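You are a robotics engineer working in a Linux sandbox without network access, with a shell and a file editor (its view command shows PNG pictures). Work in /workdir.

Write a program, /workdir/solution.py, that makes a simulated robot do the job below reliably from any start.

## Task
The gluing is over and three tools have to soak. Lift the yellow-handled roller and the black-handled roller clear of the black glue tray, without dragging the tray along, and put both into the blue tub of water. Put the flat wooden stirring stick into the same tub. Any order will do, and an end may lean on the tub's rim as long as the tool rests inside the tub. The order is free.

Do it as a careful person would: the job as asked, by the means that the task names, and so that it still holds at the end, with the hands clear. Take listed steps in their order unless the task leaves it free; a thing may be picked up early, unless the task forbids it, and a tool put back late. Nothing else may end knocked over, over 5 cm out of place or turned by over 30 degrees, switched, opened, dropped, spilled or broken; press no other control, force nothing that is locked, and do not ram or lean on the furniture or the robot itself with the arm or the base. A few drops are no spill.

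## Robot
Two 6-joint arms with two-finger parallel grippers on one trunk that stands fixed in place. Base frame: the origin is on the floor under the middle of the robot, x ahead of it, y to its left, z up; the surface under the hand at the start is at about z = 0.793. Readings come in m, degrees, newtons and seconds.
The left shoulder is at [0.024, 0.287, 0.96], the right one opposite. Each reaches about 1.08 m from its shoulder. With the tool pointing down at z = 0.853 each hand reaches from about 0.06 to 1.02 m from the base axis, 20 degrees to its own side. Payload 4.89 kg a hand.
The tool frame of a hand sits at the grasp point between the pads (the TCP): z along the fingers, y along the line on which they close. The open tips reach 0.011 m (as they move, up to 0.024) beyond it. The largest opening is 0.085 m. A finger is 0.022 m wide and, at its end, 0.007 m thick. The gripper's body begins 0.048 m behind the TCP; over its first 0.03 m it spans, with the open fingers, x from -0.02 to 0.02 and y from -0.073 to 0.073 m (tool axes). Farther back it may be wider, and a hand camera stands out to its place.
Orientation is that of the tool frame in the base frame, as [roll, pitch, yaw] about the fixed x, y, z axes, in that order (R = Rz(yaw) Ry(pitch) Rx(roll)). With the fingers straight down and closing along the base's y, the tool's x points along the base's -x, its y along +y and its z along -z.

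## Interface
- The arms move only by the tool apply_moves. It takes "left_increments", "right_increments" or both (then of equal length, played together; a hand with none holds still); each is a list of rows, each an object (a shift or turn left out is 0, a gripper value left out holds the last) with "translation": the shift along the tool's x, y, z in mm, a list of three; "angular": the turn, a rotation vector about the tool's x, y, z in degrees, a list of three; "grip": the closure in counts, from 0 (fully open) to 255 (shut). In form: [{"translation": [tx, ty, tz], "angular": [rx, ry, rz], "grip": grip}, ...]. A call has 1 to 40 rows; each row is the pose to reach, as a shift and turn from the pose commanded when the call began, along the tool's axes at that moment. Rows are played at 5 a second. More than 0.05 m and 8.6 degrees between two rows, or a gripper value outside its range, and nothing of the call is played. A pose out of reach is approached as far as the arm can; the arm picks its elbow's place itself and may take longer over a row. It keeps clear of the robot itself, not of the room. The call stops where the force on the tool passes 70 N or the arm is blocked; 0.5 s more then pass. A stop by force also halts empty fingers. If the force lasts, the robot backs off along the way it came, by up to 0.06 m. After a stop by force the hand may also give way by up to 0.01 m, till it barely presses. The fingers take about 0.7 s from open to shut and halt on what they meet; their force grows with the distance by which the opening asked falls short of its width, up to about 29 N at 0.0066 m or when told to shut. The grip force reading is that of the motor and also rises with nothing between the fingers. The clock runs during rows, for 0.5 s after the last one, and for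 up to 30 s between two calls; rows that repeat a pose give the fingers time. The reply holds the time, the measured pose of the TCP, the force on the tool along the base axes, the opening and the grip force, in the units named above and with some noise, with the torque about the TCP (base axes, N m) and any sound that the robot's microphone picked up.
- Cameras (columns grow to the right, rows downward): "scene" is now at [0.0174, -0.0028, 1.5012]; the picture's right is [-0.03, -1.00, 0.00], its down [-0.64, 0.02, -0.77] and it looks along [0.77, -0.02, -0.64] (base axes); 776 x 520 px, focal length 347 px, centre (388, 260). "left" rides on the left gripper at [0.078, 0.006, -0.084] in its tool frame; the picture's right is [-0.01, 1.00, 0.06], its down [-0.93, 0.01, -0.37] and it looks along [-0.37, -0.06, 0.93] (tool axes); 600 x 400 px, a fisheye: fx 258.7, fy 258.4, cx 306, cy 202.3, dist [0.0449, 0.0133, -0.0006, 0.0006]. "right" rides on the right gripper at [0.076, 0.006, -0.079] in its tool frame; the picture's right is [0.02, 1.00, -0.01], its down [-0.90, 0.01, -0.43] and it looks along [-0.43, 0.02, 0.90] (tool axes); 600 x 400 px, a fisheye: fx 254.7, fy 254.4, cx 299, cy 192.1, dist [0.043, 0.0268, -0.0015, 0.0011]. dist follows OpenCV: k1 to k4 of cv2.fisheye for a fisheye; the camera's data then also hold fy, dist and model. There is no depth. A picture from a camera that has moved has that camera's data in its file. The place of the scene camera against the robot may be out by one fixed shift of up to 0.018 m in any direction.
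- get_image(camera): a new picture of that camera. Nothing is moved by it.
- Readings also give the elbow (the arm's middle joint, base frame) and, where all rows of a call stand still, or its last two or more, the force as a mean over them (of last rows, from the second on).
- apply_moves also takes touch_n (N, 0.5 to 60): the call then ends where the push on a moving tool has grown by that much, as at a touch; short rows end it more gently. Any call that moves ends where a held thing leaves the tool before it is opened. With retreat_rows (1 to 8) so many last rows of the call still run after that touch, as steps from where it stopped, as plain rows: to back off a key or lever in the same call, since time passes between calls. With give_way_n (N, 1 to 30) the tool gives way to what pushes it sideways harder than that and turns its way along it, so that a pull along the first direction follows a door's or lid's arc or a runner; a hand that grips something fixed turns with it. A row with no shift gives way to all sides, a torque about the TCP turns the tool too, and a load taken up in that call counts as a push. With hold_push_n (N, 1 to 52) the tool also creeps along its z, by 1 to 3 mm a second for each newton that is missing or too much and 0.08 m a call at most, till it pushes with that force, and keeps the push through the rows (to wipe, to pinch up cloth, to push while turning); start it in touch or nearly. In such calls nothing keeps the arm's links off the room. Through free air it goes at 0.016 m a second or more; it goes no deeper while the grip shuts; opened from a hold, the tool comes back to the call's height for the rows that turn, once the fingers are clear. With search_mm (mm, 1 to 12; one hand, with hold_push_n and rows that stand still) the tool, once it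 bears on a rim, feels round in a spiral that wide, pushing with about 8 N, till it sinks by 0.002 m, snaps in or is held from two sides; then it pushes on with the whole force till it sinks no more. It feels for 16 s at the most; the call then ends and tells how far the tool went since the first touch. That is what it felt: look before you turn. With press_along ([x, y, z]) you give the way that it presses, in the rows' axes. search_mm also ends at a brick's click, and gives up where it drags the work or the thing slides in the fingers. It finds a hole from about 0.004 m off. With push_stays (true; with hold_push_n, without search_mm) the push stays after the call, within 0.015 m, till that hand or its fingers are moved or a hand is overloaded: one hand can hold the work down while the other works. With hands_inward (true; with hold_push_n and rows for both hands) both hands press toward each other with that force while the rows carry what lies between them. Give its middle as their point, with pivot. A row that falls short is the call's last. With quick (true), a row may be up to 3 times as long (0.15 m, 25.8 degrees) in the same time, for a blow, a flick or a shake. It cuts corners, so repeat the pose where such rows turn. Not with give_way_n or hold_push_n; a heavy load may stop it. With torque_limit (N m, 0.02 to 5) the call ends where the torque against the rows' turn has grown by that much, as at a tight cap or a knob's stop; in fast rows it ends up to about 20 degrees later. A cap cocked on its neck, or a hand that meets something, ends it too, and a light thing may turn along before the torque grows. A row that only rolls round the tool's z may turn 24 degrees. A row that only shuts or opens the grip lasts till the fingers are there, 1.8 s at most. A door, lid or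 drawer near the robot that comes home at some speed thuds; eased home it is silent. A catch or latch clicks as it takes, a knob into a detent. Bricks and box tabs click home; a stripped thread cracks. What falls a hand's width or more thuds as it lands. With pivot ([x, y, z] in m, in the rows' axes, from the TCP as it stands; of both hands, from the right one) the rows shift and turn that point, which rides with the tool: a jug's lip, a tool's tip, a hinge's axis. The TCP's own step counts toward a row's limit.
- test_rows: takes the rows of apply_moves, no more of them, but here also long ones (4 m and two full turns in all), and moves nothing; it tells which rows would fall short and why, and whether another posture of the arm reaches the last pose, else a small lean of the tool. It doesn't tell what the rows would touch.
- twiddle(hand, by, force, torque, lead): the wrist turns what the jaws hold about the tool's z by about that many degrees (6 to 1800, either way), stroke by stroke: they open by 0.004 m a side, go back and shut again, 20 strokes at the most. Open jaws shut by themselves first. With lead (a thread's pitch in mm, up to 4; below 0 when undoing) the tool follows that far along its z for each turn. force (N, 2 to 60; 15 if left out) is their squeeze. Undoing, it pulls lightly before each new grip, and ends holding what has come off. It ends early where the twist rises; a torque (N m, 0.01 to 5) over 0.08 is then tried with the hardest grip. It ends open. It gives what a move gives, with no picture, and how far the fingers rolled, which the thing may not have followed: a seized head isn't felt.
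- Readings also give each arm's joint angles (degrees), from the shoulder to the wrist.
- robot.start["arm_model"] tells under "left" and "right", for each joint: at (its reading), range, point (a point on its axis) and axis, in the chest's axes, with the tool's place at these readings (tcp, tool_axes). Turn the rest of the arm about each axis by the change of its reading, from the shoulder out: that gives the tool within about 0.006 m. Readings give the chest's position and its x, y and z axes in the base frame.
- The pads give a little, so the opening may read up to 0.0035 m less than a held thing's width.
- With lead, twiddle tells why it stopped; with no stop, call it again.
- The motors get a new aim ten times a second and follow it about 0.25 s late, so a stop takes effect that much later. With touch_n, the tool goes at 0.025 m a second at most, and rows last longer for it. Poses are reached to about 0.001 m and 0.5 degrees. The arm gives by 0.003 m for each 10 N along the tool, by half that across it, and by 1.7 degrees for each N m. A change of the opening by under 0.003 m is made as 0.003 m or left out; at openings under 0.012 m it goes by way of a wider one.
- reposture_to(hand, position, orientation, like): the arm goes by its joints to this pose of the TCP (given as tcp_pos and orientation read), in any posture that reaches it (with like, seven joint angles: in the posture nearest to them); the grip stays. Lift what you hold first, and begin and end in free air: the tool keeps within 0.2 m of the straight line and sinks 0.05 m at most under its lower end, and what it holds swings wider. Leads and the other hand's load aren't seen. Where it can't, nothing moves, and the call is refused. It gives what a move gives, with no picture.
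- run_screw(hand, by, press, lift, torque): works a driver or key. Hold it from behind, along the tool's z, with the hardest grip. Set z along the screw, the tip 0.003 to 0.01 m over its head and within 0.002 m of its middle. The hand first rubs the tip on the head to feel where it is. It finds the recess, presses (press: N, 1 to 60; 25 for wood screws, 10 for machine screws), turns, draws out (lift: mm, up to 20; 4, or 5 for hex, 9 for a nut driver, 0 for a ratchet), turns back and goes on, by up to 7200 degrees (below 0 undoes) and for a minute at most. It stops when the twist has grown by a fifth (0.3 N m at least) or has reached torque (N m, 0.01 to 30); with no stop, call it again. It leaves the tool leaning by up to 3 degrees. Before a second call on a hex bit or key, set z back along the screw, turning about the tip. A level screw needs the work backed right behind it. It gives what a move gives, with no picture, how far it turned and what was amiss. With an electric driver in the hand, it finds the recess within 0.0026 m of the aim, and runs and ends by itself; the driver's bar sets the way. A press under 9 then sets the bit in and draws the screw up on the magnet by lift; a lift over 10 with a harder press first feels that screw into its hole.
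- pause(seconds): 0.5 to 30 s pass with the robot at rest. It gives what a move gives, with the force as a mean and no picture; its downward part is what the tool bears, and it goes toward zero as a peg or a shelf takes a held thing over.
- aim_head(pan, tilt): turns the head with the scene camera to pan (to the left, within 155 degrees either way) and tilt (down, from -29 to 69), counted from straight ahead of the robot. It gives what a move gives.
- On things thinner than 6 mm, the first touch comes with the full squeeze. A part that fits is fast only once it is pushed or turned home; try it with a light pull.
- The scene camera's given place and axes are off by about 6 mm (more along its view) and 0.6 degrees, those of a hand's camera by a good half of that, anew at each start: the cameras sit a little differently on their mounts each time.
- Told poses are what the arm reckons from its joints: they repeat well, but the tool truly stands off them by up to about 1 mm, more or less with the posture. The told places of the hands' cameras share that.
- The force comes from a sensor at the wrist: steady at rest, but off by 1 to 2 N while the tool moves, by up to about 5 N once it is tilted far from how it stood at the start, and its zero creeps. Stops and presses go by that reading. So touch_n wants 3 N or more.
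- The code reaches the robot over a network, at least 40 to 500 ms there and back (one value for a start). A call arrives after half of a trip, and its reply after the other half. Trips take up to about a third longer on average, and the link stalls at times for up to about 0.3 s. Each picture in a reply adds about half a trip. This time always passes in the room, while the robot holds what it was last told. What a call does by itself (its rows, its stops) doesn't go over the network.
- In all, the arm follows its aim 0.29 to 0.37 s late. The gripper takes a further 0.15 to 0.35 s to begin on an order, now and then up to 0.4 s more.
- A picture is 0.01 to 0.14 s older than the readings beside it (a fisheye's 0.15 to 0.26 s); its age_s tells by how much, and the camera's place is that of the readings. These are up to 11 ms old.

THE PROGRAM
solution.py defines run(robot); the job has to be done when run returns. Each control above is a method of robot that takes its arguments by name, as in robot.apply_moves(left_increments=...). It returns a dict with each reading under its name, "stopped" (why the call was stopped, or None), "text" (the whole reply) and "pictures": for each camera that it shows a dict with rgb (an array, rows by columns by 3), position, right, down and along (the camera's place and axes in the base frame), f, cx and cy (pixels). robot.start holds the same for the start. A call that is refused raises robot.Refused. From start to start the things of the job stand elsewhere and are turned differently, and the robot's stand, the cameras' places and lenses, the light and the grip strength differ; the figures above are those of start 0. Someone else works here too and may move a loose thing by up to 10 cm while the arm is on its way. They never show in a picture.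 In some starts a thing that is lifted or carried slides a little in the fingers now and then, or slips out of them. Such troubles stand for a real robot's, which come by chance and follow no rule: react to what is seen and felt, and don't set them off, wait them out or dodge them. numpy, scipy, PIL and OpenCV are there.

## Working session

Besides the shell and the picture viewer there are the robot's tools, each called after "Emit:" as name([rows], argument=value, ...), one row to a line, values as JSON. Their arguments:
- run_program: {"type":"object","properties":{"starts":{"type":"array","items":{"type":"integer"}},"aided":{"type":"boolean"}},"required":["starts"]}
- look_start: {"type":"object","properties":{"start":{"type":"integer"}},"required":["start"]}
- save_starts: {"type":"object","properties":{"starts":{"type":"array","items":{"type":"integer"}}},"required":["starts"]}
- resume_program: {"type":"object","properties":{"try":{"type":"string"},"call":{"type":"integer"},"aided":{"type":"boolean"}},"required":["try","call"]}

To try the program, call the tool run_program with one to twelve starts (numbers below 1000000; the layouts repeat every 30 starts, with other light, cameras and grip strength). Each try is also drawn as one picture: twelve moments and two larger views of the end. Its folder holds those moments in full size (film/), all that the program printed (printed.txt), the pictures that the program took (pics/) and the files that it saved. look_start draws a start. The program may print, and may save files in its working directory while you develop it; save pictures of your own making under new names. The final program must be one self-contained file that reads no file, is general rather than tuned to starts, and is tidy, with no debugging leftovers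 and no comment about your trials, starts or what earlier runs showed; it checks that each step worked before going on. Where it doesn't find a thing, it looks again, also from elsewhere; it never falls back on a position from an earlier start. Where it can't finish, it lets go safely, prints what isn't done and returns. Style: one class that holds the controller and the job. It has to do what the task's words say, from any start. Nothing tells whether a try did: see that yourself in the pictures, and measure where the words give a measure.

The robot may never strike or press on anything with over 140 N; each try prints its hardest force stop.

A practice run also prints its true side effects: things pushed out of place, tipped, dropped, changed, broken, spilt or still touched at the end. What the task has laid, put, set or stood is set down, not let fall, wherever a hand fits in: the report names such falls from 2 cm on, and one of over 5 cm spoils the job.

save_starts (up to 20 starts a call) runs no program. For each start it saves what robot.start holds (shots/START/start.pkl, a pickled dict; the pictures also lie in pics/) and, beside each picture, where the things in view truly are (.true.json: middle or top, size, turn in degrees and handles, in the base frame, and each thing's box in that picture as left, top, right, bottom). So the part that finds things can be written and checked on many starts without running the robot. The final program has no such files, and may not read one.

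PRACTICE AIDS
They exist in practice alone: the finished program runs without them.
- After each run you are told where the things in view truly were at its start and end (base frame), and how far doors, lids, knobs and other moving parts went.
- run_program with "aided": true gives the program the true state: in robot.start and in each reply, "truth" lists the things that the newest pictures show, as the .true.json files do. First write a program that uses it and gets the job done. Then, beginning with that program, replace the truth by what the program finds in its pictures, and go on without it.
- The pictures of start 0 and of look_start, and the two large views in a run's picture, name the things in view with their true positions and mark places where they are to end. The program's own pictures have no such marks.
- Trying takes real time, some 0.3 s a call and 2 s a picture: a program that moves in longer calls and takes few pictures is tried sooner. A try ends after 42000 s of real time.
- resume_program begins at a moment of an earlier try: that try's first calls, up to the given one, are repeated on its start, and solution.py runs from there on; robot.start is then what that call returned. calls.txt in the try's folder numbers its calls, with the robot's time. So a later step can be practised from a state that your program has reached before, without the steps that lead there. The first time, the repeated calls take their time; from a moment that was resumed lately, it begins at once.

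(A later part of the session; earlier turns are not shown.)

```bash
cd /workdir/dev; cat head.py; cat debug.py; cat mk.sh
```

```text
"""Put the stirring stick and the two glue rollers into the rinsing tub.

A pose is [x, y, z, heading, pitch, roll] in metres and degrees, with x ahead,
y to the left and z up; a positive pitch lowers the x axis.  A hand's x points
away from its camera, and a roller's x from the middle of its handle to its nap.
Things are found by fitting their outlines and colours to the cameras' pictures.
"""
from itertools import product
from types import SimpleNamespace

import cv2
import numpy as np
from scipy.spatial import cKDTree
from scipy.spatial.transform import Rotation

SIDE = {"left": 1, "right": -1}
HAND_TO_TOOL = np.diag([-1.0, 1.0, -1.0])
FULL_OPENING = 0.0853
ROUGH_BENCH_HEIGHT = 0.793
TRAVEL_HEIGHT = 0.33                     # over the bench: the fingers clear the gift box
ROCKING_ANGLE = 22
ATTEMPTS = 4                             # for each tool in each of two rounds

TOOLS = ("stick", "black", "yellow")
LABELS = {"tub": "the tub", "stick": "the stirring stick",
          "black": "the black-handled roller", "yellow": "the yellow-handled roller"}

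TUB_HALF = np.array([0.097, 0.077])      # inside, along and across
TUB_LIP = 0.005
TUB_HEIGHT = 0.080
WATER_LEVEL = -0.046                     # from the rim
STICK_HALF = np.array([0.095, 0.009, 0.002])
HANDLE_HALF = 0.058
HANDLE_RADIUS = 0.009
NAP_REACH = 0.187                        # from the handle's middle to the nap's axis
NAP_RADIUS = 0.017
NAP_HALF = {"black": 0.049, "yellow": 0.024}
BOX_HALF = np.array([0.134, 0.136, 0.136])      # the pink gift box

COLOURS = ("blue", "yellow", "black", "pale", "wood", "ground", "pink")


# ---------------------------------------------------------------- geometry

def wrap(angle, period=360.0):
    return (angle + period / 2) % period - period / 2


def ramp(value, low, high):
    return np.clip((value - low) / (high - low), 0.0, 1.0)


def unit(vectors):
    return vectors / (np.linalg.norm(vectors, axis=-1, keepdims=True) + 1e-9)


def ahead(headings):
    angles = np.radians(headings)
    return np.stack([np.cos(angles), np.sin(angles), 0 * angles], -1)


def pose_at(point, heading=0.0, pitch=0.0, roll=0.0):
    return np.array([*point, heading, pitch, roll], float)


def at_height(pose, z):
    return np.array([*pose[:2], z, *pose[3:]], float)


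def raised(poses, height):
    return poses + pose_at((0, 0, height))


def axes_of(poses):
    angles = poses[..., 3:]
    return Rotation.from_euler("ZYX", angles.reshape(-1, 3), degrees=True).as_matrix().reshape(*angles.shape, 3)


def pose_from(points, axes):
    return np.concatenate([points, Rotation.from_matrix(axes).as_euler("ZYX", degrees=True)], -1)


def placed(pose, points):
    """Points of a thing's own frame, in the frame that its pose is given in."""
    return np.asarray(points, float) @ axes_of(pose).T + pose[:3]


def placed_at_each(poses, points):
    return points @ np.swapaxes(axes_of(poses), -1, -2) + poses[..., None, :3]


def local(pose, points):
    return (np.asarray(points, float) - pose[:3]) @ axes_of(pose)


def compose(outer, inner):
    return pose_from(axes_of(outer) @ inner[:3] + outer[..., :3], axes_of(outer) @ axes_of(inner))


def invert(pose):
    return pose_from(local(pose, np.zeros(3)), axes_of(pose).T)


def along_path(corners, spacing):
    """Points along a polyline, no farther apart than spacing."""
    corners = np.asarray(corners, float)
    parts = [np.linspace(a, b, int(np.ceil(np.linalg.norm((b - a)[:3]) / spacing)), endpoint=False)
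             for a, b in zip(corners, corners[1:])]
    return np.vstack(parts + [corners[-1:]])


def tip_reach(opening):
    """How far the finger tips stand beyond the grasp point."""
    return np.interp(opening, [0.0, 0.018, 0.030, 0.040, 0.055, FULL_OPENING],
                     [0.0245, 0.0242, 0.0236, 0.0227, 0.0203, 0.011])


# ---------------------------------------------------------------- shapes
# An outline is a table of short strokes.  Columns: both ends (6), the axis of a
# round part (3), both ends' offsets across the line of sight (2) and along it
# (2), the normal of the face that has to be in sight (3) and a weight.

def sharp_edge(corners, spacing, weight=1.0, facing=(0, 0, 0)):
    points = along_path(corners, spacing)
    return [[*a, *b, *unit(b - a), 0, 0, 0, 0, *facing, weight] for a, b in zip(points, points[1:])]


def round_sides(corners, spacing, weight=1.0):
    """Both silhouettes of a round part; each corner is x, y, z and radius."""
    points = along_path(corners, spacing)
    return [[*a[:3], *b[:3], *unit((b - a)[:3]), side * a[3], side * b[3], 0, 0, 0, 0, 0, weight]
            for a, b in zip(points, points[1:]) for side in (1, -1)]


def round_end(centre, outward, radius, weight=1.0):
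    angles = np.radians([-50, -15, 15, 50])
    return [[*centre, *centre, *outward, *radius * np.sin(pair), *radius * np.cos(pair), 0, 0, 0, weight]
            for pair in zip(angles, angles[1:])]


def patch(colour, corners, spacing, weight):
    points = along_path(corners, spacing)
    return [[*point, COLOURS.index(colour), weight / len(points)] for point in points]


def shape(strokes, patches):
    return SimpleNamespace(strokes=np.array(strokes, np.float32), patches=np.array(patches, np.float32))


def rectangle(half, z=0.0):
    return [(half[0] * a, half[1] * b, z) for a, b in ((1, 1), (-1, 1), (-1, -1), (1, -1), (1, 1))]


def fingers_shape():
    """The pads of the open hand, as its own camera sees them."""
    strokes, patches = [], []
    for side in (1, -1):
        inner, outer = side * FULL_OPENING / 2, side * (FULL_OPENING / 2 + 0.007)
        strokes += sharp_edge([(0.011, inner, 0.024), (0.011, inner, -0.011),
                               (-0.011, inner, -0.011), (-0.011, outer, -0.011)], 0.0025)
        strokes += sharp_edge([(-0.011, outer, -0.011), (-0.011, outer, 0.0265),
                               (-0.011, inner, 0.0265)], 0.0025, 0.5)
        patches += patch("black", [(0.004, inner, -0.006), (0.004, inner, 0.020)], 0.005, 0.1)
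    return shape(strokes, patches)


def tub_shape():
    """The tub about the middle of its rim."""
    strokes = sharp_edge(rectangle(TUB_HALF + TUB_LIP), 0.016) + sharp_edge(rectangle(TUB_HALF), 0.016, 0.6)
    foot = np.array(rectangle(TUB_HALF + 0.003, -TUB_HEIGHT))
    for a, b in zip(foot, foot[1:]):
        strokes += sharp_edge([a, b], 0.024, facing=unit((a + b) * [1, 1, 0]))
    return shape(strokes, patch("blue", rectangle(TUB_HALF + TUB_LIP / 2), 0.03, 0.5)
                 + patch("blue", rectangle(TUB_HALF - 0.008), 0.04, 0.3))


def stick_shape():
    length, width, top = STICK_HALF
    strokes, patches = [], patch("wood", [(-0.085, 0, top), (0.085, 0, top)], 0.02, 0.3)
    for sign in (1, -1):
        strokes += sharp_edge([(0.007 - length, sign * width, top), (length - 0.007, sign * width, top)], 0.008)
        strokes += sharp_edge([(sign * length, -0.004, top), (sign * length, 0.004, top)], 0.003, 1.5)
        for end in (1, -1):      # a line that runs on past the end is not the stick
            strokes += sharp_edge([(end * (length + 0.008), sign * width, top),
                                   (end * (length + 0.032), sign * width, top)], 0.009, -0.7)
        patches += patch("ground", [(-0.08, sign * 0.018, 0), (0.08, sign * 0.018, 0)], 0.03, 0.1)
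    return shape(strokes, patches)


def roller_parts(colour):
    """Handle, wire and nap as lines of x, y, z and radius."""
    half = NAP_HALF[colour]
    handle = [(-HANDLE_HALF, 0, 0, 0.007), (0, 0, 0, 0.012), (HANDLE_HALF, 0, 0, 0.008)]
    wire = [(x, y, 0, 0.002) for x, y in
            ((HANDLE_HALF, 0), (0.112, 0), (0.152, -half - 0.013), (NAP_REACH - 0.005, -half - 0.013))]
    nap = [(NAP_REACH, -half, 0, NAP_RADIUS), (NAP_REACH, half, 0, NAP_RADIUS)]
    return handle, wire, nap


def roller_shape(colour):
    handle, wire, nap = roller_parts(colour)
    strokes = round_sides(handle, 0.01) + round_sides(wire, 0.014, 0.8) + round_sides(nap, 0.0125)
    strokes += round_end(handle[0][:3], (-1, 0, 0), handle[0][3], 1.5)
    strokes += round_end(handle[-1][:3], (1, 0, 0), handle[-1][3])
    strokes += round_end(nap[0][:3], (0, -1, 0), NAP_RADIUS) + round_end(nap[1][:3], (0, 1, 0), NAP_RADIUS)
    inset = NAP_HALF[colour] - 0.008
    return shape(strokes, patch(colour, [(-0.052, 0, 0), (0.052, 0, 0)], 0.011, 0.6)
                 + patch("pale", [(NAP_REACH, -inset, 0), (NAP_REACH, inset, 0)], 0.012, 0.2))


def box_shape():
    """The gift box about its middle, with its open side at the back."""
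    depth, width, height = BOX_HALF
    mouth = [(-depth, y, z) for y, z, _ in rectangle((width, height))]
    strokes = sharp_edge(mouth, 0.02) + sharp_edge(rectangle((depth, width), height), 0.03)
    for side in (1, -1):
        strokes += sharp_edge([(-depth, side * width, -height), (depth, side * width, -height),
                               (depth, side * width, height)], 0.03, facing=(0, side, 0))
    return shape(strokes, patch("pink", rectangle(BOX_HALF - 0.015, height), 0.04, 0.4)
                 + patch("pink", [(-depth, -0.12, 0.003 - height), (-depth, 0.12, 0.003 - height)], 0.02, 0.2))


SHAPES = {"fingers": fingers_shape(), "box": box_shape(), "tub": tub_shape(), "stick": stick_shape(),
          "black": roller_shape("black"), "yellow": roller_shape("yellow")}


# ---------------------------------------------------------------- vision

def to_pixels(view, rays):
    """Columns and rows of directions that are given in the camera's axes."""
    x, y, z = np.moveaxis(rays, -1, 0)
    if view.dist is None:
        scale = 1 / np.maximum(z, 1e-4)
    else:
        radius = np.hypot(x, y) + 1e-9
        angle = np.arctan2(radius, z)
        square = np.minimum(angle * angle, 2.5)
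        k1, k2, k3, k4 = view.dist
        scale = angle * (1 + square * (k1 + square * (k2 + square * (k3 + square * k4)))) / radius
    return ((view.cx + view.fx * x * scale).astype(np.float32),
            (view.cy + view.fy * y * scale).astype(np.float32))


def project(view, points):
    return to_pixels(view, (points - view.eye) @ view.axes)


def sample(image, pixels):
    return cv2.remap(image, *pixels, cv2.INTER_LINEAR)


def level_grid(centre, half, z, cell):
    """Points of a level rectangle; rows run along x and columns along y."""
    x, y = np.meshgrid(*(np.arange(c - h, c + h, cell) for c, h in zip(centre, half)), indexing="ij")
    return np.dstack([x, y, np.full_like(x, z)])


def tint(rgb):
    """Log brightness, red against green, and yellow against blue."""
    red, green, blue = np.moveaxis(np.log(rgb + 12.0), -1, 0)
    return np.stack([(red + green + blue) / 3, red - green, (red + green) / 2 - blue], -1)


def colour_maps(rgb, bench_tint):
    """How well each pixel suits each of COLOURS, judged against the bench's own colour."""
    light, red, yellow = np.moveaxis(tint(cv2.GaussianBlur(rgb, (0, 0), 0.8)) - bench_tint, -1, 0)
    blue = ramp(-red - 0.5 * yellow, 0.32, 0.45)
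    wood = ramp(abs(red - 0.02), 0.14, 0.08) * ramp(abs(yellow - 0.11), 0.30, 0.21) * ramp(light, -0.8, -0.5)
    maps = {"blue": blue, "wood": wood, "ground": np.maximum(blue, wood),
            "yellow": ramp(yellow - 2 * np.maximum(red - 0.2, 0), 0.28, 0.48),
            "black": ramp(light, -0.2, -0.55) * ramp(yellow, 0.2, 0.0) * (1 - blue),
            "pale": ramp(light, -0.45, 0.0) * (1 - blue),
            "pink": ramp(red, 0.02, 0.1) * ramp(yellow, -0.12, -0.24)}
    return np.dstack([maps[name] for name in COLOURS]).astype(np.float32)


def edge_field(rgb, blur, valid):
    """Doubled direction (a unit vector) and strength over the grain of the edge at each pixel."""
    smooth = cv2.GaussianBlur(rgb, (0, 0), blur)
    dx, dy = cv2.Scharr(smooth, -1, 1, 0, scale=1 / 32), cv2.Scharr(smooth, -1, 0, 1, scale=1 / 32)
    doubled = np.dstack([(dy * dy - dx * dx).sum(2), -2 * (dx * dy).sum(2)])
    strength = np.sqrt(np.linalg.norm(doubled, axis=2))
    grain = np.percentile(strength[valid > 0.5], 30) if (valid > 0.5).any() else 0.0
    return unit(doubled), (strength / (0.6 + 1.5 * grain))[..., None]


def edge_maps(rgb, valid):
    """Edges for a wide search, for judging a fit and for polishing it."""
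    direction, strength = edge_field(rgb, 1.0, valid)
    plain = direction * strength ** 2 / (1 + strength ** 2)
    return {"wide": cv2.GaussianBlur(plain, (0, 0), 2.5), "plain": plain,
            "sharp": direction * np.log1p(strength ** 2) / 4}


def outline(strokes, eyes):
    """Ends of the strokes as seen from each of the eyes, and whether they face that eye."""
    ends, axis = strokes[:, :6].reshape(-1, 2, 3), strokes[:, 6:9]
    sight = ends.mean(1) - eyes[:, None]
    across = unit(np.cross(axis, sight))
    behind = np.cross(axis, across) * np.sign((axis * sight).sum(-1, keepdims=True))
    points = (ends + strokes[:, 9:11, None] * across[:, :, None] + strokes[:, 11:13, None] * behind[:, :, None])
    return points, (strokes[:, 13:16] * sight).sum(-1) <= 0


def evidence(view, form, poses, edges):
    """For each pose: edge agreement, edge weight in sight, colour agreement, colour weight in sight."""
    turned = np.swapaxes(axes_of(poses), 1, 2)
    eyes = (turned @ (view.eye - poses[:, :3])[..., None])[..., 0].astype(np.float32)
    cameras = (turned @ view.axes).astype(np.float32)
    points, facing = outline(form.strokes, eyes)
    column, row = to_pixels(view, (points.reshape(len(poses), -1, 3) - eyes[:, None]) @ cameras)
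    middle = (column[:, ::2] + column[:, 1::2]) / 2, (row[:, ::2] + row[:, 1::2]) / 2
    dx, dy = column[:, ::2] - column[:, 1::2], row[:, ::2] - row[:, 1::2]
    field = sample(view.edges[edges], middle)
    agreement = (field[..., 0] * (dx * dx - dy * dy) + field[..., 1] * 2 * dx * dy) / (dx * dx + dy * dy + 1e-6)
    weight = form.strokes[:, 16]
    agreement = np.where(weight < 0, np.maximum(agreement, 0), agreement)
    weight = weight * facing * sample(view.valid, middle) / weight[weight > 0].sum()

    spots = to_pixels(view, (form.patches[:, :3] - eyes[:, None]) @ cameras)
    suits = np.zeros_like(spots[0])
    for index in np.unique(form.patches[:, 3]).astype(int):
        own = form.patches[:, 3] == index
        suits[:, own] = sample(view.colours[index], spots)[:, own]
    share = form.patches[:, 4] * sample(view.valid, spots)
    return np.array([(agreement * weight).sum(1), np.maximum(weight, 0).sum(1), (suits * share).sum(1), share.sum(1)])


def merit(views, form, poses, edges):
    """Agreement beyond chance, so that what is out of sight counts neither way."""
    edge, edge_seen, colour, colour_seen = np.mean([evidence(view, form, poses, edges) for view in views], 0)
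    return edge - 0.15 * edge_seen + colour - 0.5 * colour_seen


def judge(views, name, pose):
    """A sighting: the pose with its merit, its mean agreements and the share that was in sight."""
    form = SHAPES[name]
    edge, edge_seen, colour, colour_seen = np.mean([evidence(view, form, pose[None], "plain")[:, 0]
                                                    for view in views], 0)
    return SimpleNamespace(pose=pose, merit=merit(views, form, pose[None], "plain")[0], seen=edge_seen,
                           edge=edge / max(edge_seen, 0.1), colour=colour / max(colour_seen, 0.05))


def climb(views, name, pose, spread, edges, rounds, anchor=None, slack=None):
    """Evolve a pose toward the best merit; slack is how far it may cheaply stray from the anchor."""
    random = np.random.default_rng(0)
    spread = np.asarray(spread, float)
    covariance, best, best_value = np.eye(6), pose, -np.inf
    shares = np.log(12.5 / np.arange(1, 13))
    shares /= shares.sum()
    for _ in range(rounds):
        steps = random.standard_normal((80, 6)) @ np.linalg.cholesky(covariance + 1e-9 * np.eye(6)).T
        steps[0] = 0
        poses = pose + steps * spread
        values = merit(views, SHAPES[name], poses, edges)
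        if anchor is not None:
            values -= 0.01 * (((poses - anchor) / slack) ** 2).sum(1)
        order = np.argsort(-values)[:len(shares)]
        if values[order[0]] > best_value:
            best, best_value = poses[order[0]], values[order[0]]
        covariance = 0.4 * covariance + 0.6 * (steps[order].T * shares) @ steps[order]
        pose = shares @ poses[order]
    return best


def fit(views, name, guess, spread):
    """Refine a guess that may be out by about spread in each of its six figures."""
    spread = np.asarray(spread, float)
    slack = 2 * spread + 1e-6
    starts = (guess, climb(views, name, guess, spread, "wide", 10, guess, slack))
    poses = [climb(views, name, start, spread * 0.4, "plain", 10, guess, slack) for start in starts]
    pose = max(poses, key=lambda pose: judge(views, name, pose).merit)
    return judge(views, name, climb(views, name, pose, spread * 0.15, "sharp", 12, guess, slack))


def best_fit(views, name, guesses, spread):
    return max((fit(views, name, guess, spread) for guess in guesses), key=lambda sighting: sighting.merit)


def convincing(sighting, edge=0.65, colour=0.75):
    return sighting.edge > edge and sighting.colour > colour and sighting.seen > 0.25


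def best_of(views, name, poses, count):
    """The likeliest of many poses."""
    values = np.concatenate([merit(views, SHAPES[name], part, "wide")
                             for part in np.array_split(poses, len(poses) // 2000 + 1)])
    return poses[np.argsort(-values)[:count]]


def scan(view, name, centre, half, z, count):
    """The likeliest level poses of a thing at height z within a rectangle, by template matching."""
    cell, bins, form = 0.002, 12, SHAPES[name]
    ends, facing = outline(form.strokes, np.array([[0, 0, 9.0]]))
    ends, weights = ends[0, facing[0]], form.strokes[facing[0], 16]
    weights = weights / weights[weights > 0].sum()
    border = int(np.linalg.norm(ends, axis=2).max() / cell) + 2
    grid = level_grid(centre, np.add(half, border * cell), z, cell)
    pixels = project(view, grid)
    valid = cv2.erode(sample(view.valid, pixels), np.ones((3, 3)))
    direction, strength = edge_field(sample(cv2.GaussianBlur(view.rgb, (0, 0), 0.7), pixels), 0.7, valid)
    field = direction * strength ** 2 / (1 + strength ** 2)
    layers = [(cv2.dilate(field @ np.float32([np.cos(a), np.sin(a)]), np.ones((2, 2))) - 0.25) * valid
              for a in np.arange(bins) * 2 * np.pi / bins]
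    layers += [(sample(colour, pixels) - 0.5) * valid for colour in view.colours]
    rows, columns = np.subtract(valid.shape, 2 * border)
    turns = ([(heading, 0, roll) for heading in range(-180, 180, 3) for roll in (0, 180)] if name in NAP_HALF
             else [(heading, 0, 0) for heading in range(-90, 90, 2)])
    best = np.full((rows, columns), -9, np.float32)
    best_turn = np.zeros((rows, columns), int)
    for index, turn in enumerate(turns):
        pose = pose_at((0, 0, 0), *turn)
        turned = placed(pose, ends)
        run = turned[:, 1] - turned[:, 0]
        kinds = np.r_[np.round(np.arctan2(run[:, 0], run[:, 1]) * bins / np.pi) % bins, bins + form.patches[:, 3]]
        offsets = np.round(np.vstack([turned.mean(1), placed(pose, form.patches[:, :3])])[:, :2] / cell) + border
        total = np.zeros((rows, columns), np.float32)
        for kind, (i, j), weight in zip(kinds.astype(int), offsets.astype(int), np.r_[weights, form.patches[:, 4]]):
            cv2.scaleAdd(layers[kind][i:i + rows, j:j + columns], float(weight), total, total)
        best_turn[total > best] = index
        np.maximum(best, total, out=best)
    found = []
    for _ in range(count):
        i, j = np.unravel_index(best.argmax(), best.shape)
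        found.append(pose_at(grid[i + border, j + border], *turns[best_turn[i, j]]))
        cv2.circle(best, (int(j), int(i)), 8, -9, -1)
    return found


def search(view, name, centre, half, bench):
    """The best sighting of a thing that lies on the bench, in the tray or across the tub."""
    heights, spread = {"tub": ([TUB_HEIGHT], (0.006, 0.006, 0.006, 2, 0, 0)),
                       "stick": ([0.002, 0.082], (0.004, 0.004, 0.006, 2, 3, 0))}.get(
                           name, ([0.014, 0.053, 0.090], (0.004, 0.004, 0.008, 2, 5, 4)))
    guesses = [guess for height in heights for guess in scan(view, name, centre, half, bench + height, 3)]
    return best_fit([view], name, guesses, spread)


def gripper_blocks(opening):
    """Corners of blocks, in the hand's frame, that cover the gripper in its own camera."""
    tip, gap = -tip_reach(opening), opening / 2
    knuckle = [(0.016, gap + 0.002, tip + 0.040), (0.016, gap + 0.034, tip + 0.040),
               (0.021, 0.012, 0.075), (0.021, 0.068, 0.075)]
    blocks = [[(0.011, gap, tip), (0.011, gap + 0.008, tip), (0.011, gap, tip + 0.038),
               (0.011, gap + 0.018, tip + 0.038), (0.008, gap + 0.014, tip + 0.012)], knuckle]
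    blocks = [[(front * x, side * y, z) for x, y, z in block for front in (1, -1)]
              for block in blocks for side in (1, -1)]
    return [np.array(block) for block in blocks] + [np.array(list(product((-0.024, 0.03), (-0.04, 0.04), (0.054, 0.075))))]


def make_view(picture, bench_tint, hand=None, opening=None, shift=(0, 0, 0)):
    """A picture prepared for fitting: its camera's place corrected by shift, and its own gripper masked."""
    rgb = picture["rgb"].astype(np.float32)
    fisheye = picture.get("model") == "fisheye"
    view = SimpleNamespace(
        rgb=rgb, hand=hand, eye=np.array(picture["position"], float),
        axes=np.column_stack([picture["right"], picture["down"], picture["along"]]),
        fx=picture["f"], fy=picture.get("fy", picture["f"]), cx=picture["cx"], cy=picture["cy"],
        dist=[float(k) for k in picture["dist"]] if fisheye else None)
    valid = np.ones(rgb.shape[:2], np.uint8)
    if fisheye:
        lit = np.argwhere(cv2.GaussianBlur(rgb.max(2), (0, 0), 2) > 20)[:, ::-1].astype(np.int32)
        valid = cv2.fillConvexPoly(valid * 0, cv2.convexHull(np.ascontiguousarray(lit)), 1)
    view.eye += shift if hand is None else axes_of(hand) @ shift
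    if opening is not None:
        for block in gripper_blocks(opening):
            points = along_path([corner for pair in product(block, block) for corner in pair], 0.01)
            pixels = np.column_stack(project(view, placed(hand, points)))
            cv2.fillConvexPoly(valid, cv2.convexHull(pixels.round().astype(np.int32)), 0)
    view.valid = cv2.erode(valid, np.ones((5, 5)), borderValue=0).astype(np.float32)
    view.edges = edge_maps(rgb, view.valid)
    if bench_tint is None:
        pixels = project(view, level_grid((0.58, -0.05), (0.12, 0.5), ROUGH_BENCH_HEIGHT, 0.005))
        bench_tint = commonest(tint(sample(cv2.blur(rgb, (5, 5)), pixels))[sample(view.valid, pixels) > 0.9])
    view.bench_tint = bench_tint
    view.colours = cv2.split(colour_maps(rgb, bench_tint))
    return view


def commonest(tints):
    """The middle of the largest cluster of tints."""
    middle = np.median(tints, 0)
    for _ in range(4):
        distance = np.linalg.norm((tints - middle) * [0.3, 1, 1], axis=1)
        middle = np.median(tints[distance <= np.median(distance)], 0)
    return middle


def seen_from(view, pose):
    """The same view with the frame of that pose as its world."""
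    return SimpleNamespace(**{**vars(view), "eye": local(pose, view.eye), "axes": axes_of(pose).T @ view.axes})


def within_rim(view, tub, balls):
    """The same view with all masked that lies outside the tub's rim or behind the balls (x, y, z, radius)."""
    rim = np.column_stack(project(view, placed(tub, along_path(rectangle(TUB_HALF), 0.02))))
    window = cv2.fillPoly(np.zeros_like(view.valid), [rim.round().astype(np.int32)], 1)
    for ball in balls:
        radius = view.fx * ball[3] / np.linalg.norm(ball[:3] - view.eye)
        cv2.circle(window, np.round(project(view, ball[:3])).astype(int).tolist(), int(radius + 2), 0, -1)
    return SimpleNamespace(**{**vars(view), "valid": view.valid * window})


# ================= development only
import pickle, time, traceback
np.set_printoptions(precision=1, suppress=True, linewidth=200)
_T = {}; _N = [0]; _J = []
def _log(*a):
    with open('log.txt', 'a') as f: print(*a, file=f)
def _mm(p): return np.array(p) * [1e3, 1e3, 1e3, 1, 1, 1]
def _true(name):
    o = _T.get({'tub': 'rinsing tub', 'stick': 'stirring stick', 'box': 'plain gift box'}.get(name, name + ' glue roller'))
    if o is None: return None
    if name == 'tub': return pose_at(np.array(o['centre']) + [0, 0, .04], o['yaw'])
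    if name == 'stick': return pose_at(o['centre'], o['yaw'], o['tilt'])
    if name == 'box': return pose_at(o['centre'], o['yaw'] + 90)
    p = pose_at(o['centre'], wrap(o['yaw'] + 90), o['tilt'])
    return pose_at(placed(p, [-.0667, .0108, 0]), *p[3:])
class _Robot:
    def __init__(s, r): s.r = r; s.start = r.start; s.Refused = r.Refused; s.note(r.start)
    def note(s, rep):
        for o in rep.get('truth') or []: _T[o['name']] = o
    def __getattr__(s, n):
        def call(**kw):
            rep = getattr(s.r, n)(**kw); s.note(rep); _N[0] += 1; j = _J[0]
            h = 'left' if 'left_increments' in kw else 'right'
            if n == 'apply_moves':
                j.readings = rep; x = ''
                if j.held and _true(j.held.name) is not None: x = 'true-in-hand %s' % _mm(compose(invert(j.pose(h)), _true(j.held.name)))[[0, 2, 4]]
                st = rep['stopped']; st = 'TOUCH' if st and 'as much as' in st else st or ''
                _log(_N[0], 't%.0f' % rep['time_s'], h[0], len(kw[h + '_increments']), _mm(j.pose(h)), 'F', rep[h + '_contact_force'], 'w%.1f' % (rep[h + '_grip_width'] * 1e3), st, x, *[v for k, v in rep.items() if 'sound' in k or 'heard' in k])
            if n == 'test_rows' and h + ' hand would fall short' in rep: _log(_N[0], 'test', rep['text'][:110])
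            if n == 'get_image':
                c = kw['camera']
                pickle.dump(dict(pic=rep['pictures'][c], truth=dict(_T), cam=c, hand=j.pose(c) if c in SIDE else None, opening=j.opening(c) if c in SIDE else None, shift=j.camera_shift[c], tint=j.bench_tint.get(c), last_seen=dict(j.last_seen), bench=j.bench), open('v_%03d_%s.pkl' % (_N[0], c), 'wb'))
                _log(_N[0], 'picture', c)
            return rep
        return call
_judge, _convincing = judge, convincing
def judge(views, name, pose):
    s = _judge(views, name, pose); s.name = name; return s
def convincing(s, *a, **k):
    ok = _convincing(s, *a, **k); who = traceback.extract_stack()[-2].name; t = _true(s.name) if s.name != 'fingers' else None; e = ''
    if t is not None and s.pose[2] > .5:
        d = s.pose - t; d[3] = wrap(d[3], 360 if s.name in NAP_HALF else 180); e = 'err %s' % _mm(d)[:5]
    _log('   SEE', who, s.name, 'ok' if ok else 'NO', _mm(s.pose), 'e%.2f c%.2f s%.2f' % (s.edge, s.colour, s.seen), e)
    return ok
_print = print
def print(*a, **k):
    _print(*a, **k)
    if 'file' not in k: _log('PRINT', *a)
def run(robot):
    job = SoakingJob(_Robot(robot)); _J.append(job); t = time.process_time()
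    if '_scenario' in globals(): _scenario(job)
    try: job.run()
    except Exception: _log(traceback.format_exc()); raise
    _log('END cpu %.0f' % (time.process_time() - t), {k: _mm(v).round().tolist() for k, v in job.soaking.items()}, 'bench', job.bench)
cd /workdir/dev; cat head.py job.py "$@" > ../solution.py; python3 -m py_compile ../solution.py && wc -l ../solution.py
```

```bash
cd /workdir/dev; sed -n 312,358p job.py; cat summ.py; cat rec.py
```

```text
            elif not self.find("tub"):
                break
        if found is None:
            raise Setback("the tub is not to be seen")
        self.soaking = found

    def note_tub(self, pose):
        """Both ends of the tub look alike, so its frame keeps the heading that is nearer to the old one."""
        heading = self.last_seen["tub"][3]
        self.last_seen["tub"] = pose_at(pose[:3], heading + wrap(pose[3] - heading, 180))

    def contents(self, view):
        """The tools that this view shows resting in the tub."""
        tub = self.last_seen["tub"]
        leaning, _ = leaning_poses(0.0075, 4, 0.1)
        leaning = np.column_stack([placed(tub, leaning[:, :3]), leaning[:, 3:] + tub[3:]])
        found = {}
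        for name in NAP_HALF:
            roller = best_fit([view], name, best_of([view], name, leaning, 4), (0.005, 0.005, 0.004, 3, 3, 14))
            if convincing(roller, colour=0.8) and roller.seen > 0.6:
                found[name] = roller.pose
        water = within_rim(view, tub, [ball for name in found for ball in balls_at(found[name], tool_balls(name))])
        guesses = scan(water, "stick", tub[:2], (0.06, 0.06), tub[2] + WATER_LEVEL, 4)
        stick = best_fit([water], "stick", guesses, (0.004, 0.004, 0.004, 2, 4, 0))
        if convincing(stick, edge=0.6, colour=0.53):
            found["stick"] = stick.pose
        poses = {name: compose(invert(tub), pose) for name, pose in found.items()}
        return {name: pose for name, pose in poses.items() if rests_inside(name, pose)}

    def refit(self, views, name, spread):
        """Make sure that a tool still lies where it was last seen, and refine its pose."""
        sighting = fit(views, name, self.last_seen[name], spread)
        if not convincing(sighting, edge=0.75 if name == "stick" else 0.6):
            raise Setback(f"{LABELS[name]} is not where it was seen")
        self.last_seen[name] = sighting.pose

    def watch_load(self, hand):
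        """See how the load sits in the fingers, and whether the tub has been moved."""
        views = [self.look(hand), self.look("scene")]
        in_hand = [seen_from(view, self.pose(hand)) for view in views]
        name = self.held.name
        guesses = [self.held.pose + pose_at((0, 0, 0), pitch=sag) for sag in (0, 10, -8)]
        load = best_fit(in_hand, name, guesses, (0.004, 0.0007, 0.004, 0.7, 5, 0 if name == "stick" else 2))
        if not convincing(judge(in_hand, name, load.pose), edge=0.25, colour=0.45):
            raise Setback(f"{LABELS[name]} is not to be seen in the fingers")
        self.held.pose = load.pose

import sys,glob,re,collections
import numpy as np
S=collections.defaultdict(list)
for pat in sys.argv[1:]:
  for lf in sorted(glob.glob(f'/workdir/runs/{pat}*/log.txt')):
    s=lf.split('/')[-2].replace('_start','/'); txt=open(lf).read()
    for m in re.finditer(r'SEE (\w+) (\w+) (ok|NO) \[.*?\] e(\S+) c(\S+) s(\S+)',txt):
        S[m[1],m[2],m[3]].append((float(m[4]),float(m[5]),float(m[6]),s))
    F=max(np.linalg.norm(eval(x)) for x in re.findall(r' F (\[.*?\])',txt))
    end=re.search(r'END cpu \d+ (.*) bench',txt)
    print(s,'Fmax %.0f'%F,end and end[1].replace('.0','').replace("'",'').replace(', ',' '))
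for k,v in sorted(S.items()):
    f=min if k[2]=='ok' else max
    e=f(v,key=lambda x:x[0]); c=f(v,key=lambda x:x[1]); m=f(v,key=lambda x:x[0]*x[1])
    print(*k,len(v),*(['e %.2f(%s) c %.2f(%s) s %.2f'%(e[0],e[3],c[1],c[3],min(x[2] for x in v))] if k[2]=='ok' else [m]))
import glob,pickle,time,sys,re
exec(open('/workdir/dev/head.py').read()+open('/workdir/dev/job.py').read())
from data import true_pose,err,draw,crop,sheet
def files(run,s): return sorted(glob.glob(f'/workdir/runs/{run}_start{s}/v_*.pkl'))
def load(f):
    d=SimpleNamespace(**pickle.load(open(f,'rb')))
    d.view=make_view(d.pic,d.tint,d.hand,d.opening,d.shift); return d
def at(run,s,n): return load(glob.glob(f'/workdir/runs/{run}_start{s}/v_{n:03d}_*.pkl')[0])
def tagged(pattern,who):
    """pictures that were followed by a SEE <who> line"""
    for lf in sorted(glob.glob(f'/workdir/runs/{pattern}/log.txt')):
        last=None
        for line in open(lf):
            m=re.match(r'(\d+) picture (\w+)',line)
            if m: last=lf.replace('log.txt','v_%03d_%s.pkl'%(int(m[1]),m[2]))
            if 'SEE '+who in line and last: yield last; last=None
```

```bash
cd /workdir; sed -E 's/ +/ /g' runs/010_start0/log.txt | grep -v picture | cut -c1-170 | sed -n 1,62p
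```

```text
2 t4 l 7 [ 459.7 240.4 1123.6 0. 22. 0.1] F [0.8, 0.8, 0.2] w85.3 
4 t7 l 7 [ 459.8 339.8 1121.9 0. 22. 0.1] F [0.6, 0.6, 0.5] w85.3 
 SEE calibrate fingers ok [-6.1 2.1 3.9 0. 0. 0. ] e0.84 c1.00 s1.00 
6 t11 l 11 [ 480.1 620.1 1122.7 0.2 0.2 -0.2] F [0.5, -0.3, -0.1] w85.3 
7 t14 r 7 [ 460. -240.3 1123. -0. 21.8 0.1] F [0.4, -0.3, -1.2] w85.3 
9 t17 r 5 [ 459.5 -339.9 1123.3 0. 22.2 0.1] F [0.1, -0.9, -2.2] w85.3 
 SEE calibrate fingers ok [ 2.4 -1.1 0.5 0. 0. 0. ] e0.87 c1.00 s1.00 
11 t21 r 11 [ 480.8 -620.3 1123.8 0. 0.1 -0.2] F [0.6, -0.3, -0.3] w85.3 
13 t28 r 21 [ 654.9 -81.2 1024. 0. -0.1 -0.2] F [0.0, 0.2, -0.1] w85.3 
 SEE inspect_tub tub ok [602.4 -85.1 865.1 19.5 0. 0. ] e0.90 c0.95 s0.61 err [ 1.4 2.9 -7.9 -0.5 0. ]
 SEE contents black NO [ 785.4 -137.2 908.8 177.1 25.9 5.7] e0.21 c0.61 s1.00 err [ -12.6 -416.7 61.5 175.1 23.9]
 SEE contents yellow NO [ 461.5 -135.2 902.5 1.6 26. 10.7] e0.28 c0.48 s0.56 err [-339.5 -320.7 55.2 -0.4 24. ]
 SEE contents stick NO [563.4 -16.6 821.4 17.2 -9.9 0. ] e0.69 c0.23 s0.87 err [-137.6 446.4 26.4 -59.8 -9.9]
 SEE survey tub ok [616.3 -83.2 863.9 18.9 0. 0. ] e0.85 c0.98 s0.85 err [15.3 4.8 -9.1 -1.1 0. ]
 SEE survey box ok [ 920.1 -318.7 921.1 -10.7 0. 0. ] e0.87 c1.00 s0.86 err [ 8.1 -2.7 -7.9 -0.7 0. ]
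16 t42 r 15 [ 747.5 -465.1 1113. 0. -0.1 -0. ] F [-0.4, 0.2, -0.2] w85.3 
 SEE find stick ok [ 700.9 -463.9 792.9 77.6 -2.3 0. ] e0.91 c1.00 s1.00 err [-0.1 -0.9 -2.1 0.6 -2.3]
19 t48 r 19 [ 632.5 -447.6 977.3 77.7 -2.4 0.2] F [-0.1, 0.3, -0.3] w85.3 
21 t51 r 4 [ 700.8 -463.7 937. 77.7 -2.4 0.2] F [0.5, -0.1, 0.2] w85.3 
 SEE refit stick ok [ 700.6 -461.2 791.7 77. -0.3 0. ] e0.93 c1.00 s1.00 err [-0.4 1.8 -3.3 -0. -0.3]
23 t54 r 2 [ 700.8 -463.8 937. 77.6 -2.4 0.2] F [-0.1, 0.3, 0.5] w30.4 
24 t56 r 5 [ 701.2 -461.9 836.2 76.7 0. -0.2] F [-0.1, 0.4, 0.2] w30.4 
 SEE refit stick ok [ 700.5 -462.7 787.1 76.8 0. 0. ] e0.89 c0.98 s1.00 err [-0.5 0.3 -7.9 -0.2 0. ]
26 t58 r 3 [ 700.2 -462.8 819.5 76.7 0. -0.2] F [-0.3, 0.5, -0.3] w30.4 
27 t60 r 12 [ 700. -462.8 816.3 76.7 0. -0.2] F [-0.2, 0.2, 0.6] w30.4 TOUCH 
PRINT Setback: the fingers did not get down beside the stirring stick.
28 t63 r 7 [ 699.8 -462.7 856.2 76.7 0. -0.2] F [0.2, -0.4, -0.4] w30.4 
29 t66 r 8 [ 701.3 -462.5 1114.8 77.2 0.2 -0. ] F [0.1, 0.5, 0.0] w30.4 
30 t68 r 2 [ 701.3 -462.5 1114.7 77.2 0.2 -0. ] F [0.1, 0.4, -0.3] w85.3 
31 t72 r 18 [ 644.5 -84.3 1015.2 -0.1 -0.1 0.1] F [0.3, -0.2, -0.2] w85.3 
 SEE inspect_tub tub ok [600.1 -87.7 871.9 19.5 0. 0. ] e0.97 c0.90 s0.62 err [-0.9 0.3 -1.1 -0.5 0. ]
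 SEE contents black NO [ 784.8 -161.7 910. 154.1 27.5 -18. ] e0.29 c0.66 s1.00 err [ -13.2 -441.1 62.7 152.1 25.5]
 SEE contents yellow NO [465.8 -12.1 893.1 -60. 18.9 9.9] e0.46 c0.00 s0.48 err [-335.2 -197.5 45.8 -62. 16.9]
 SEE contents stick NO [ 624.5 -146.7 837.7 17.7 4.2 0. ] e0.57 c0.38 s1.00 err [-76.5 316.3 42.7 -59.3 4.2]
33 t78 r 15 [ 739. -463. 1116. -0.1 -0.1 -0. ] F [0.1, 0.5, 0.1] w85.3 
 SEE find stick ok [ 701.6 -463.1 791.4 77.5 -0.5 0. ] e0.89 c1.00 s1.00 err [ 0.6 -0.1 -3.6 0.5 -0.5]
36 t85 r 19 [ 633.1 -448. 975.4 77.3 -0.4 0. ] F [-0.5, 0.1, 0.1] w85.3 
38 t88 r 4 [ 702.3 -462.1 935.4 77.8 -0.4 0. ] F [-0.6, 0.2, -0.4] w85.3 
 SEE refit stick ok [ 700.6 -461.2 792.5 76.9 0. 0. ] e0.94 c1.00 s1.00 err [-0.4 1.8 -2.5 -0.1 0. ]
40 t90 r 2 [ 702.1 -462.1 935.6 77.8 -0.4 0. ] F [-0.5, 0.1, -0.4] w30.0 
41 t92 r 5 [ 700.3 -461.7 835.5 76.9 -0.4 0.2] F [-0.1, 0.0, -0.9] w30.0 
 SEE refit stick ok [ 700.4 -462.8 787.1 76.8 0. 0. ] e0.88 c0.97 s1.00 err [-0.6 0.2 -7.9 -0.2 0. ]
43 t95 r 3 [ 700.3 -462.6 820.2 76.9 0.1 0.1] F [0.0, -0.2, 0.2] w30.0 
44 t97 r 12 [ 700.3 -462.5 816.4 76.9 0.1 0.1] F [0.0, 0.2, 0.4] w30.0 TOUCH 
PRINT Setback: the fingers did not get down beside the stirring stick.
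45 t99 r 7 [ 700.3 -462.3 856.2 76.9 0.1 0.1] F [-0.2, 0.5, -0.6] w30.0 
46 t102 r 8 [ 699.3 -462.1 1115. 76.9 0.1 0. ] F [-0.1, 0.7, -0.4] w30.0 
47 t104 r 2 [ 699.3 -462.1 1114.8 76.9 0.1 0.1] F [0.1, 0.7, -0.5] w85.3 
48 t109 r 18 [ 641.2 -87.4 1014.5 -0.2 -0.1 0.1] F [-0.2, 0.4, -0.2] w85.3 
 SEE inspect_tub tub ok [602.8 -84.9 865.3 19.5 0. 0. ] e0.91 c0.96 s0.65 err [ 1.8 3.1 -7.7 -0.5 0. ]
 SEE contents black NO [ 785.3 -140.9 902.8 174.3 23.1 -21.2] e0.29 c0.58 s1.00 err [ -12.7 -420.3 55.5 172.3 21.1]
 SEE contents yellow NO [462.6 -24. 906.2 -57.5 23.9 3.8] e0.48 c0.00 s0.48 err [-338.4 -209.4 58.9 -59.5 21.9]
 SEE contents stick NO [576.1 -24.5 823. 19.9 -4.1 0. ] e0.56 c0.39 s1.00 err [-124.9 438.5 28. -57.1 -4.1]
50 t115 r 15 [ 741. -462.9 1116.8 -0.2 -0.2 -0.3] F [-0.2, 0.6, -0.5] w85.3 
 SEE find stick ok [ 701.4 -463.6 789.1 77.4 -3. 0. ] e0.90 c1.00 s1.00 err [ 0.4 -0.6 -5.9 0.4 -3. ]
53 t122 r 20 [ 634. -439.1 973.9 77.5 -2.9 0.1] F [0.2, 0.2, 0.3] w85.3 
55 t124 r 4 [ 704.3 -452.8 932.9 77.5 -2.9 0.1] F [0.2, 0.1, -0.2] w85.3 
 SEE refit stick ok [ 700.5 -461.4 792.3 76.8 0.3 0. ] e0.93 c1.00 s1.00 err [-0.5 1.6 -2.7 -0.2 0.3]
57 t127 r 2 [ 704.1 -452.8 933.1 77.5 -2.9 0.1] F [0.2, 0.2, 0.0] w30.4 
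58 t129 r 5 [ 703.2 -451.8 836.4 77. -0.2 0.1] F [-0.4, 0.4, 0.0] w30.4 
 SEE refit stick ok [ 700.1 -463.3 787.1 76.9 0. 0. ] e0.89 c0.97 s1.00 err [-0.9 -0.3 -7.9 -0.1 0. ]
60 t132 r 3 [ 702.4 -453.2 819.8 76.9 -0.2 0.1] F [-0.4, 0.2, 0.1] w30.4 
```

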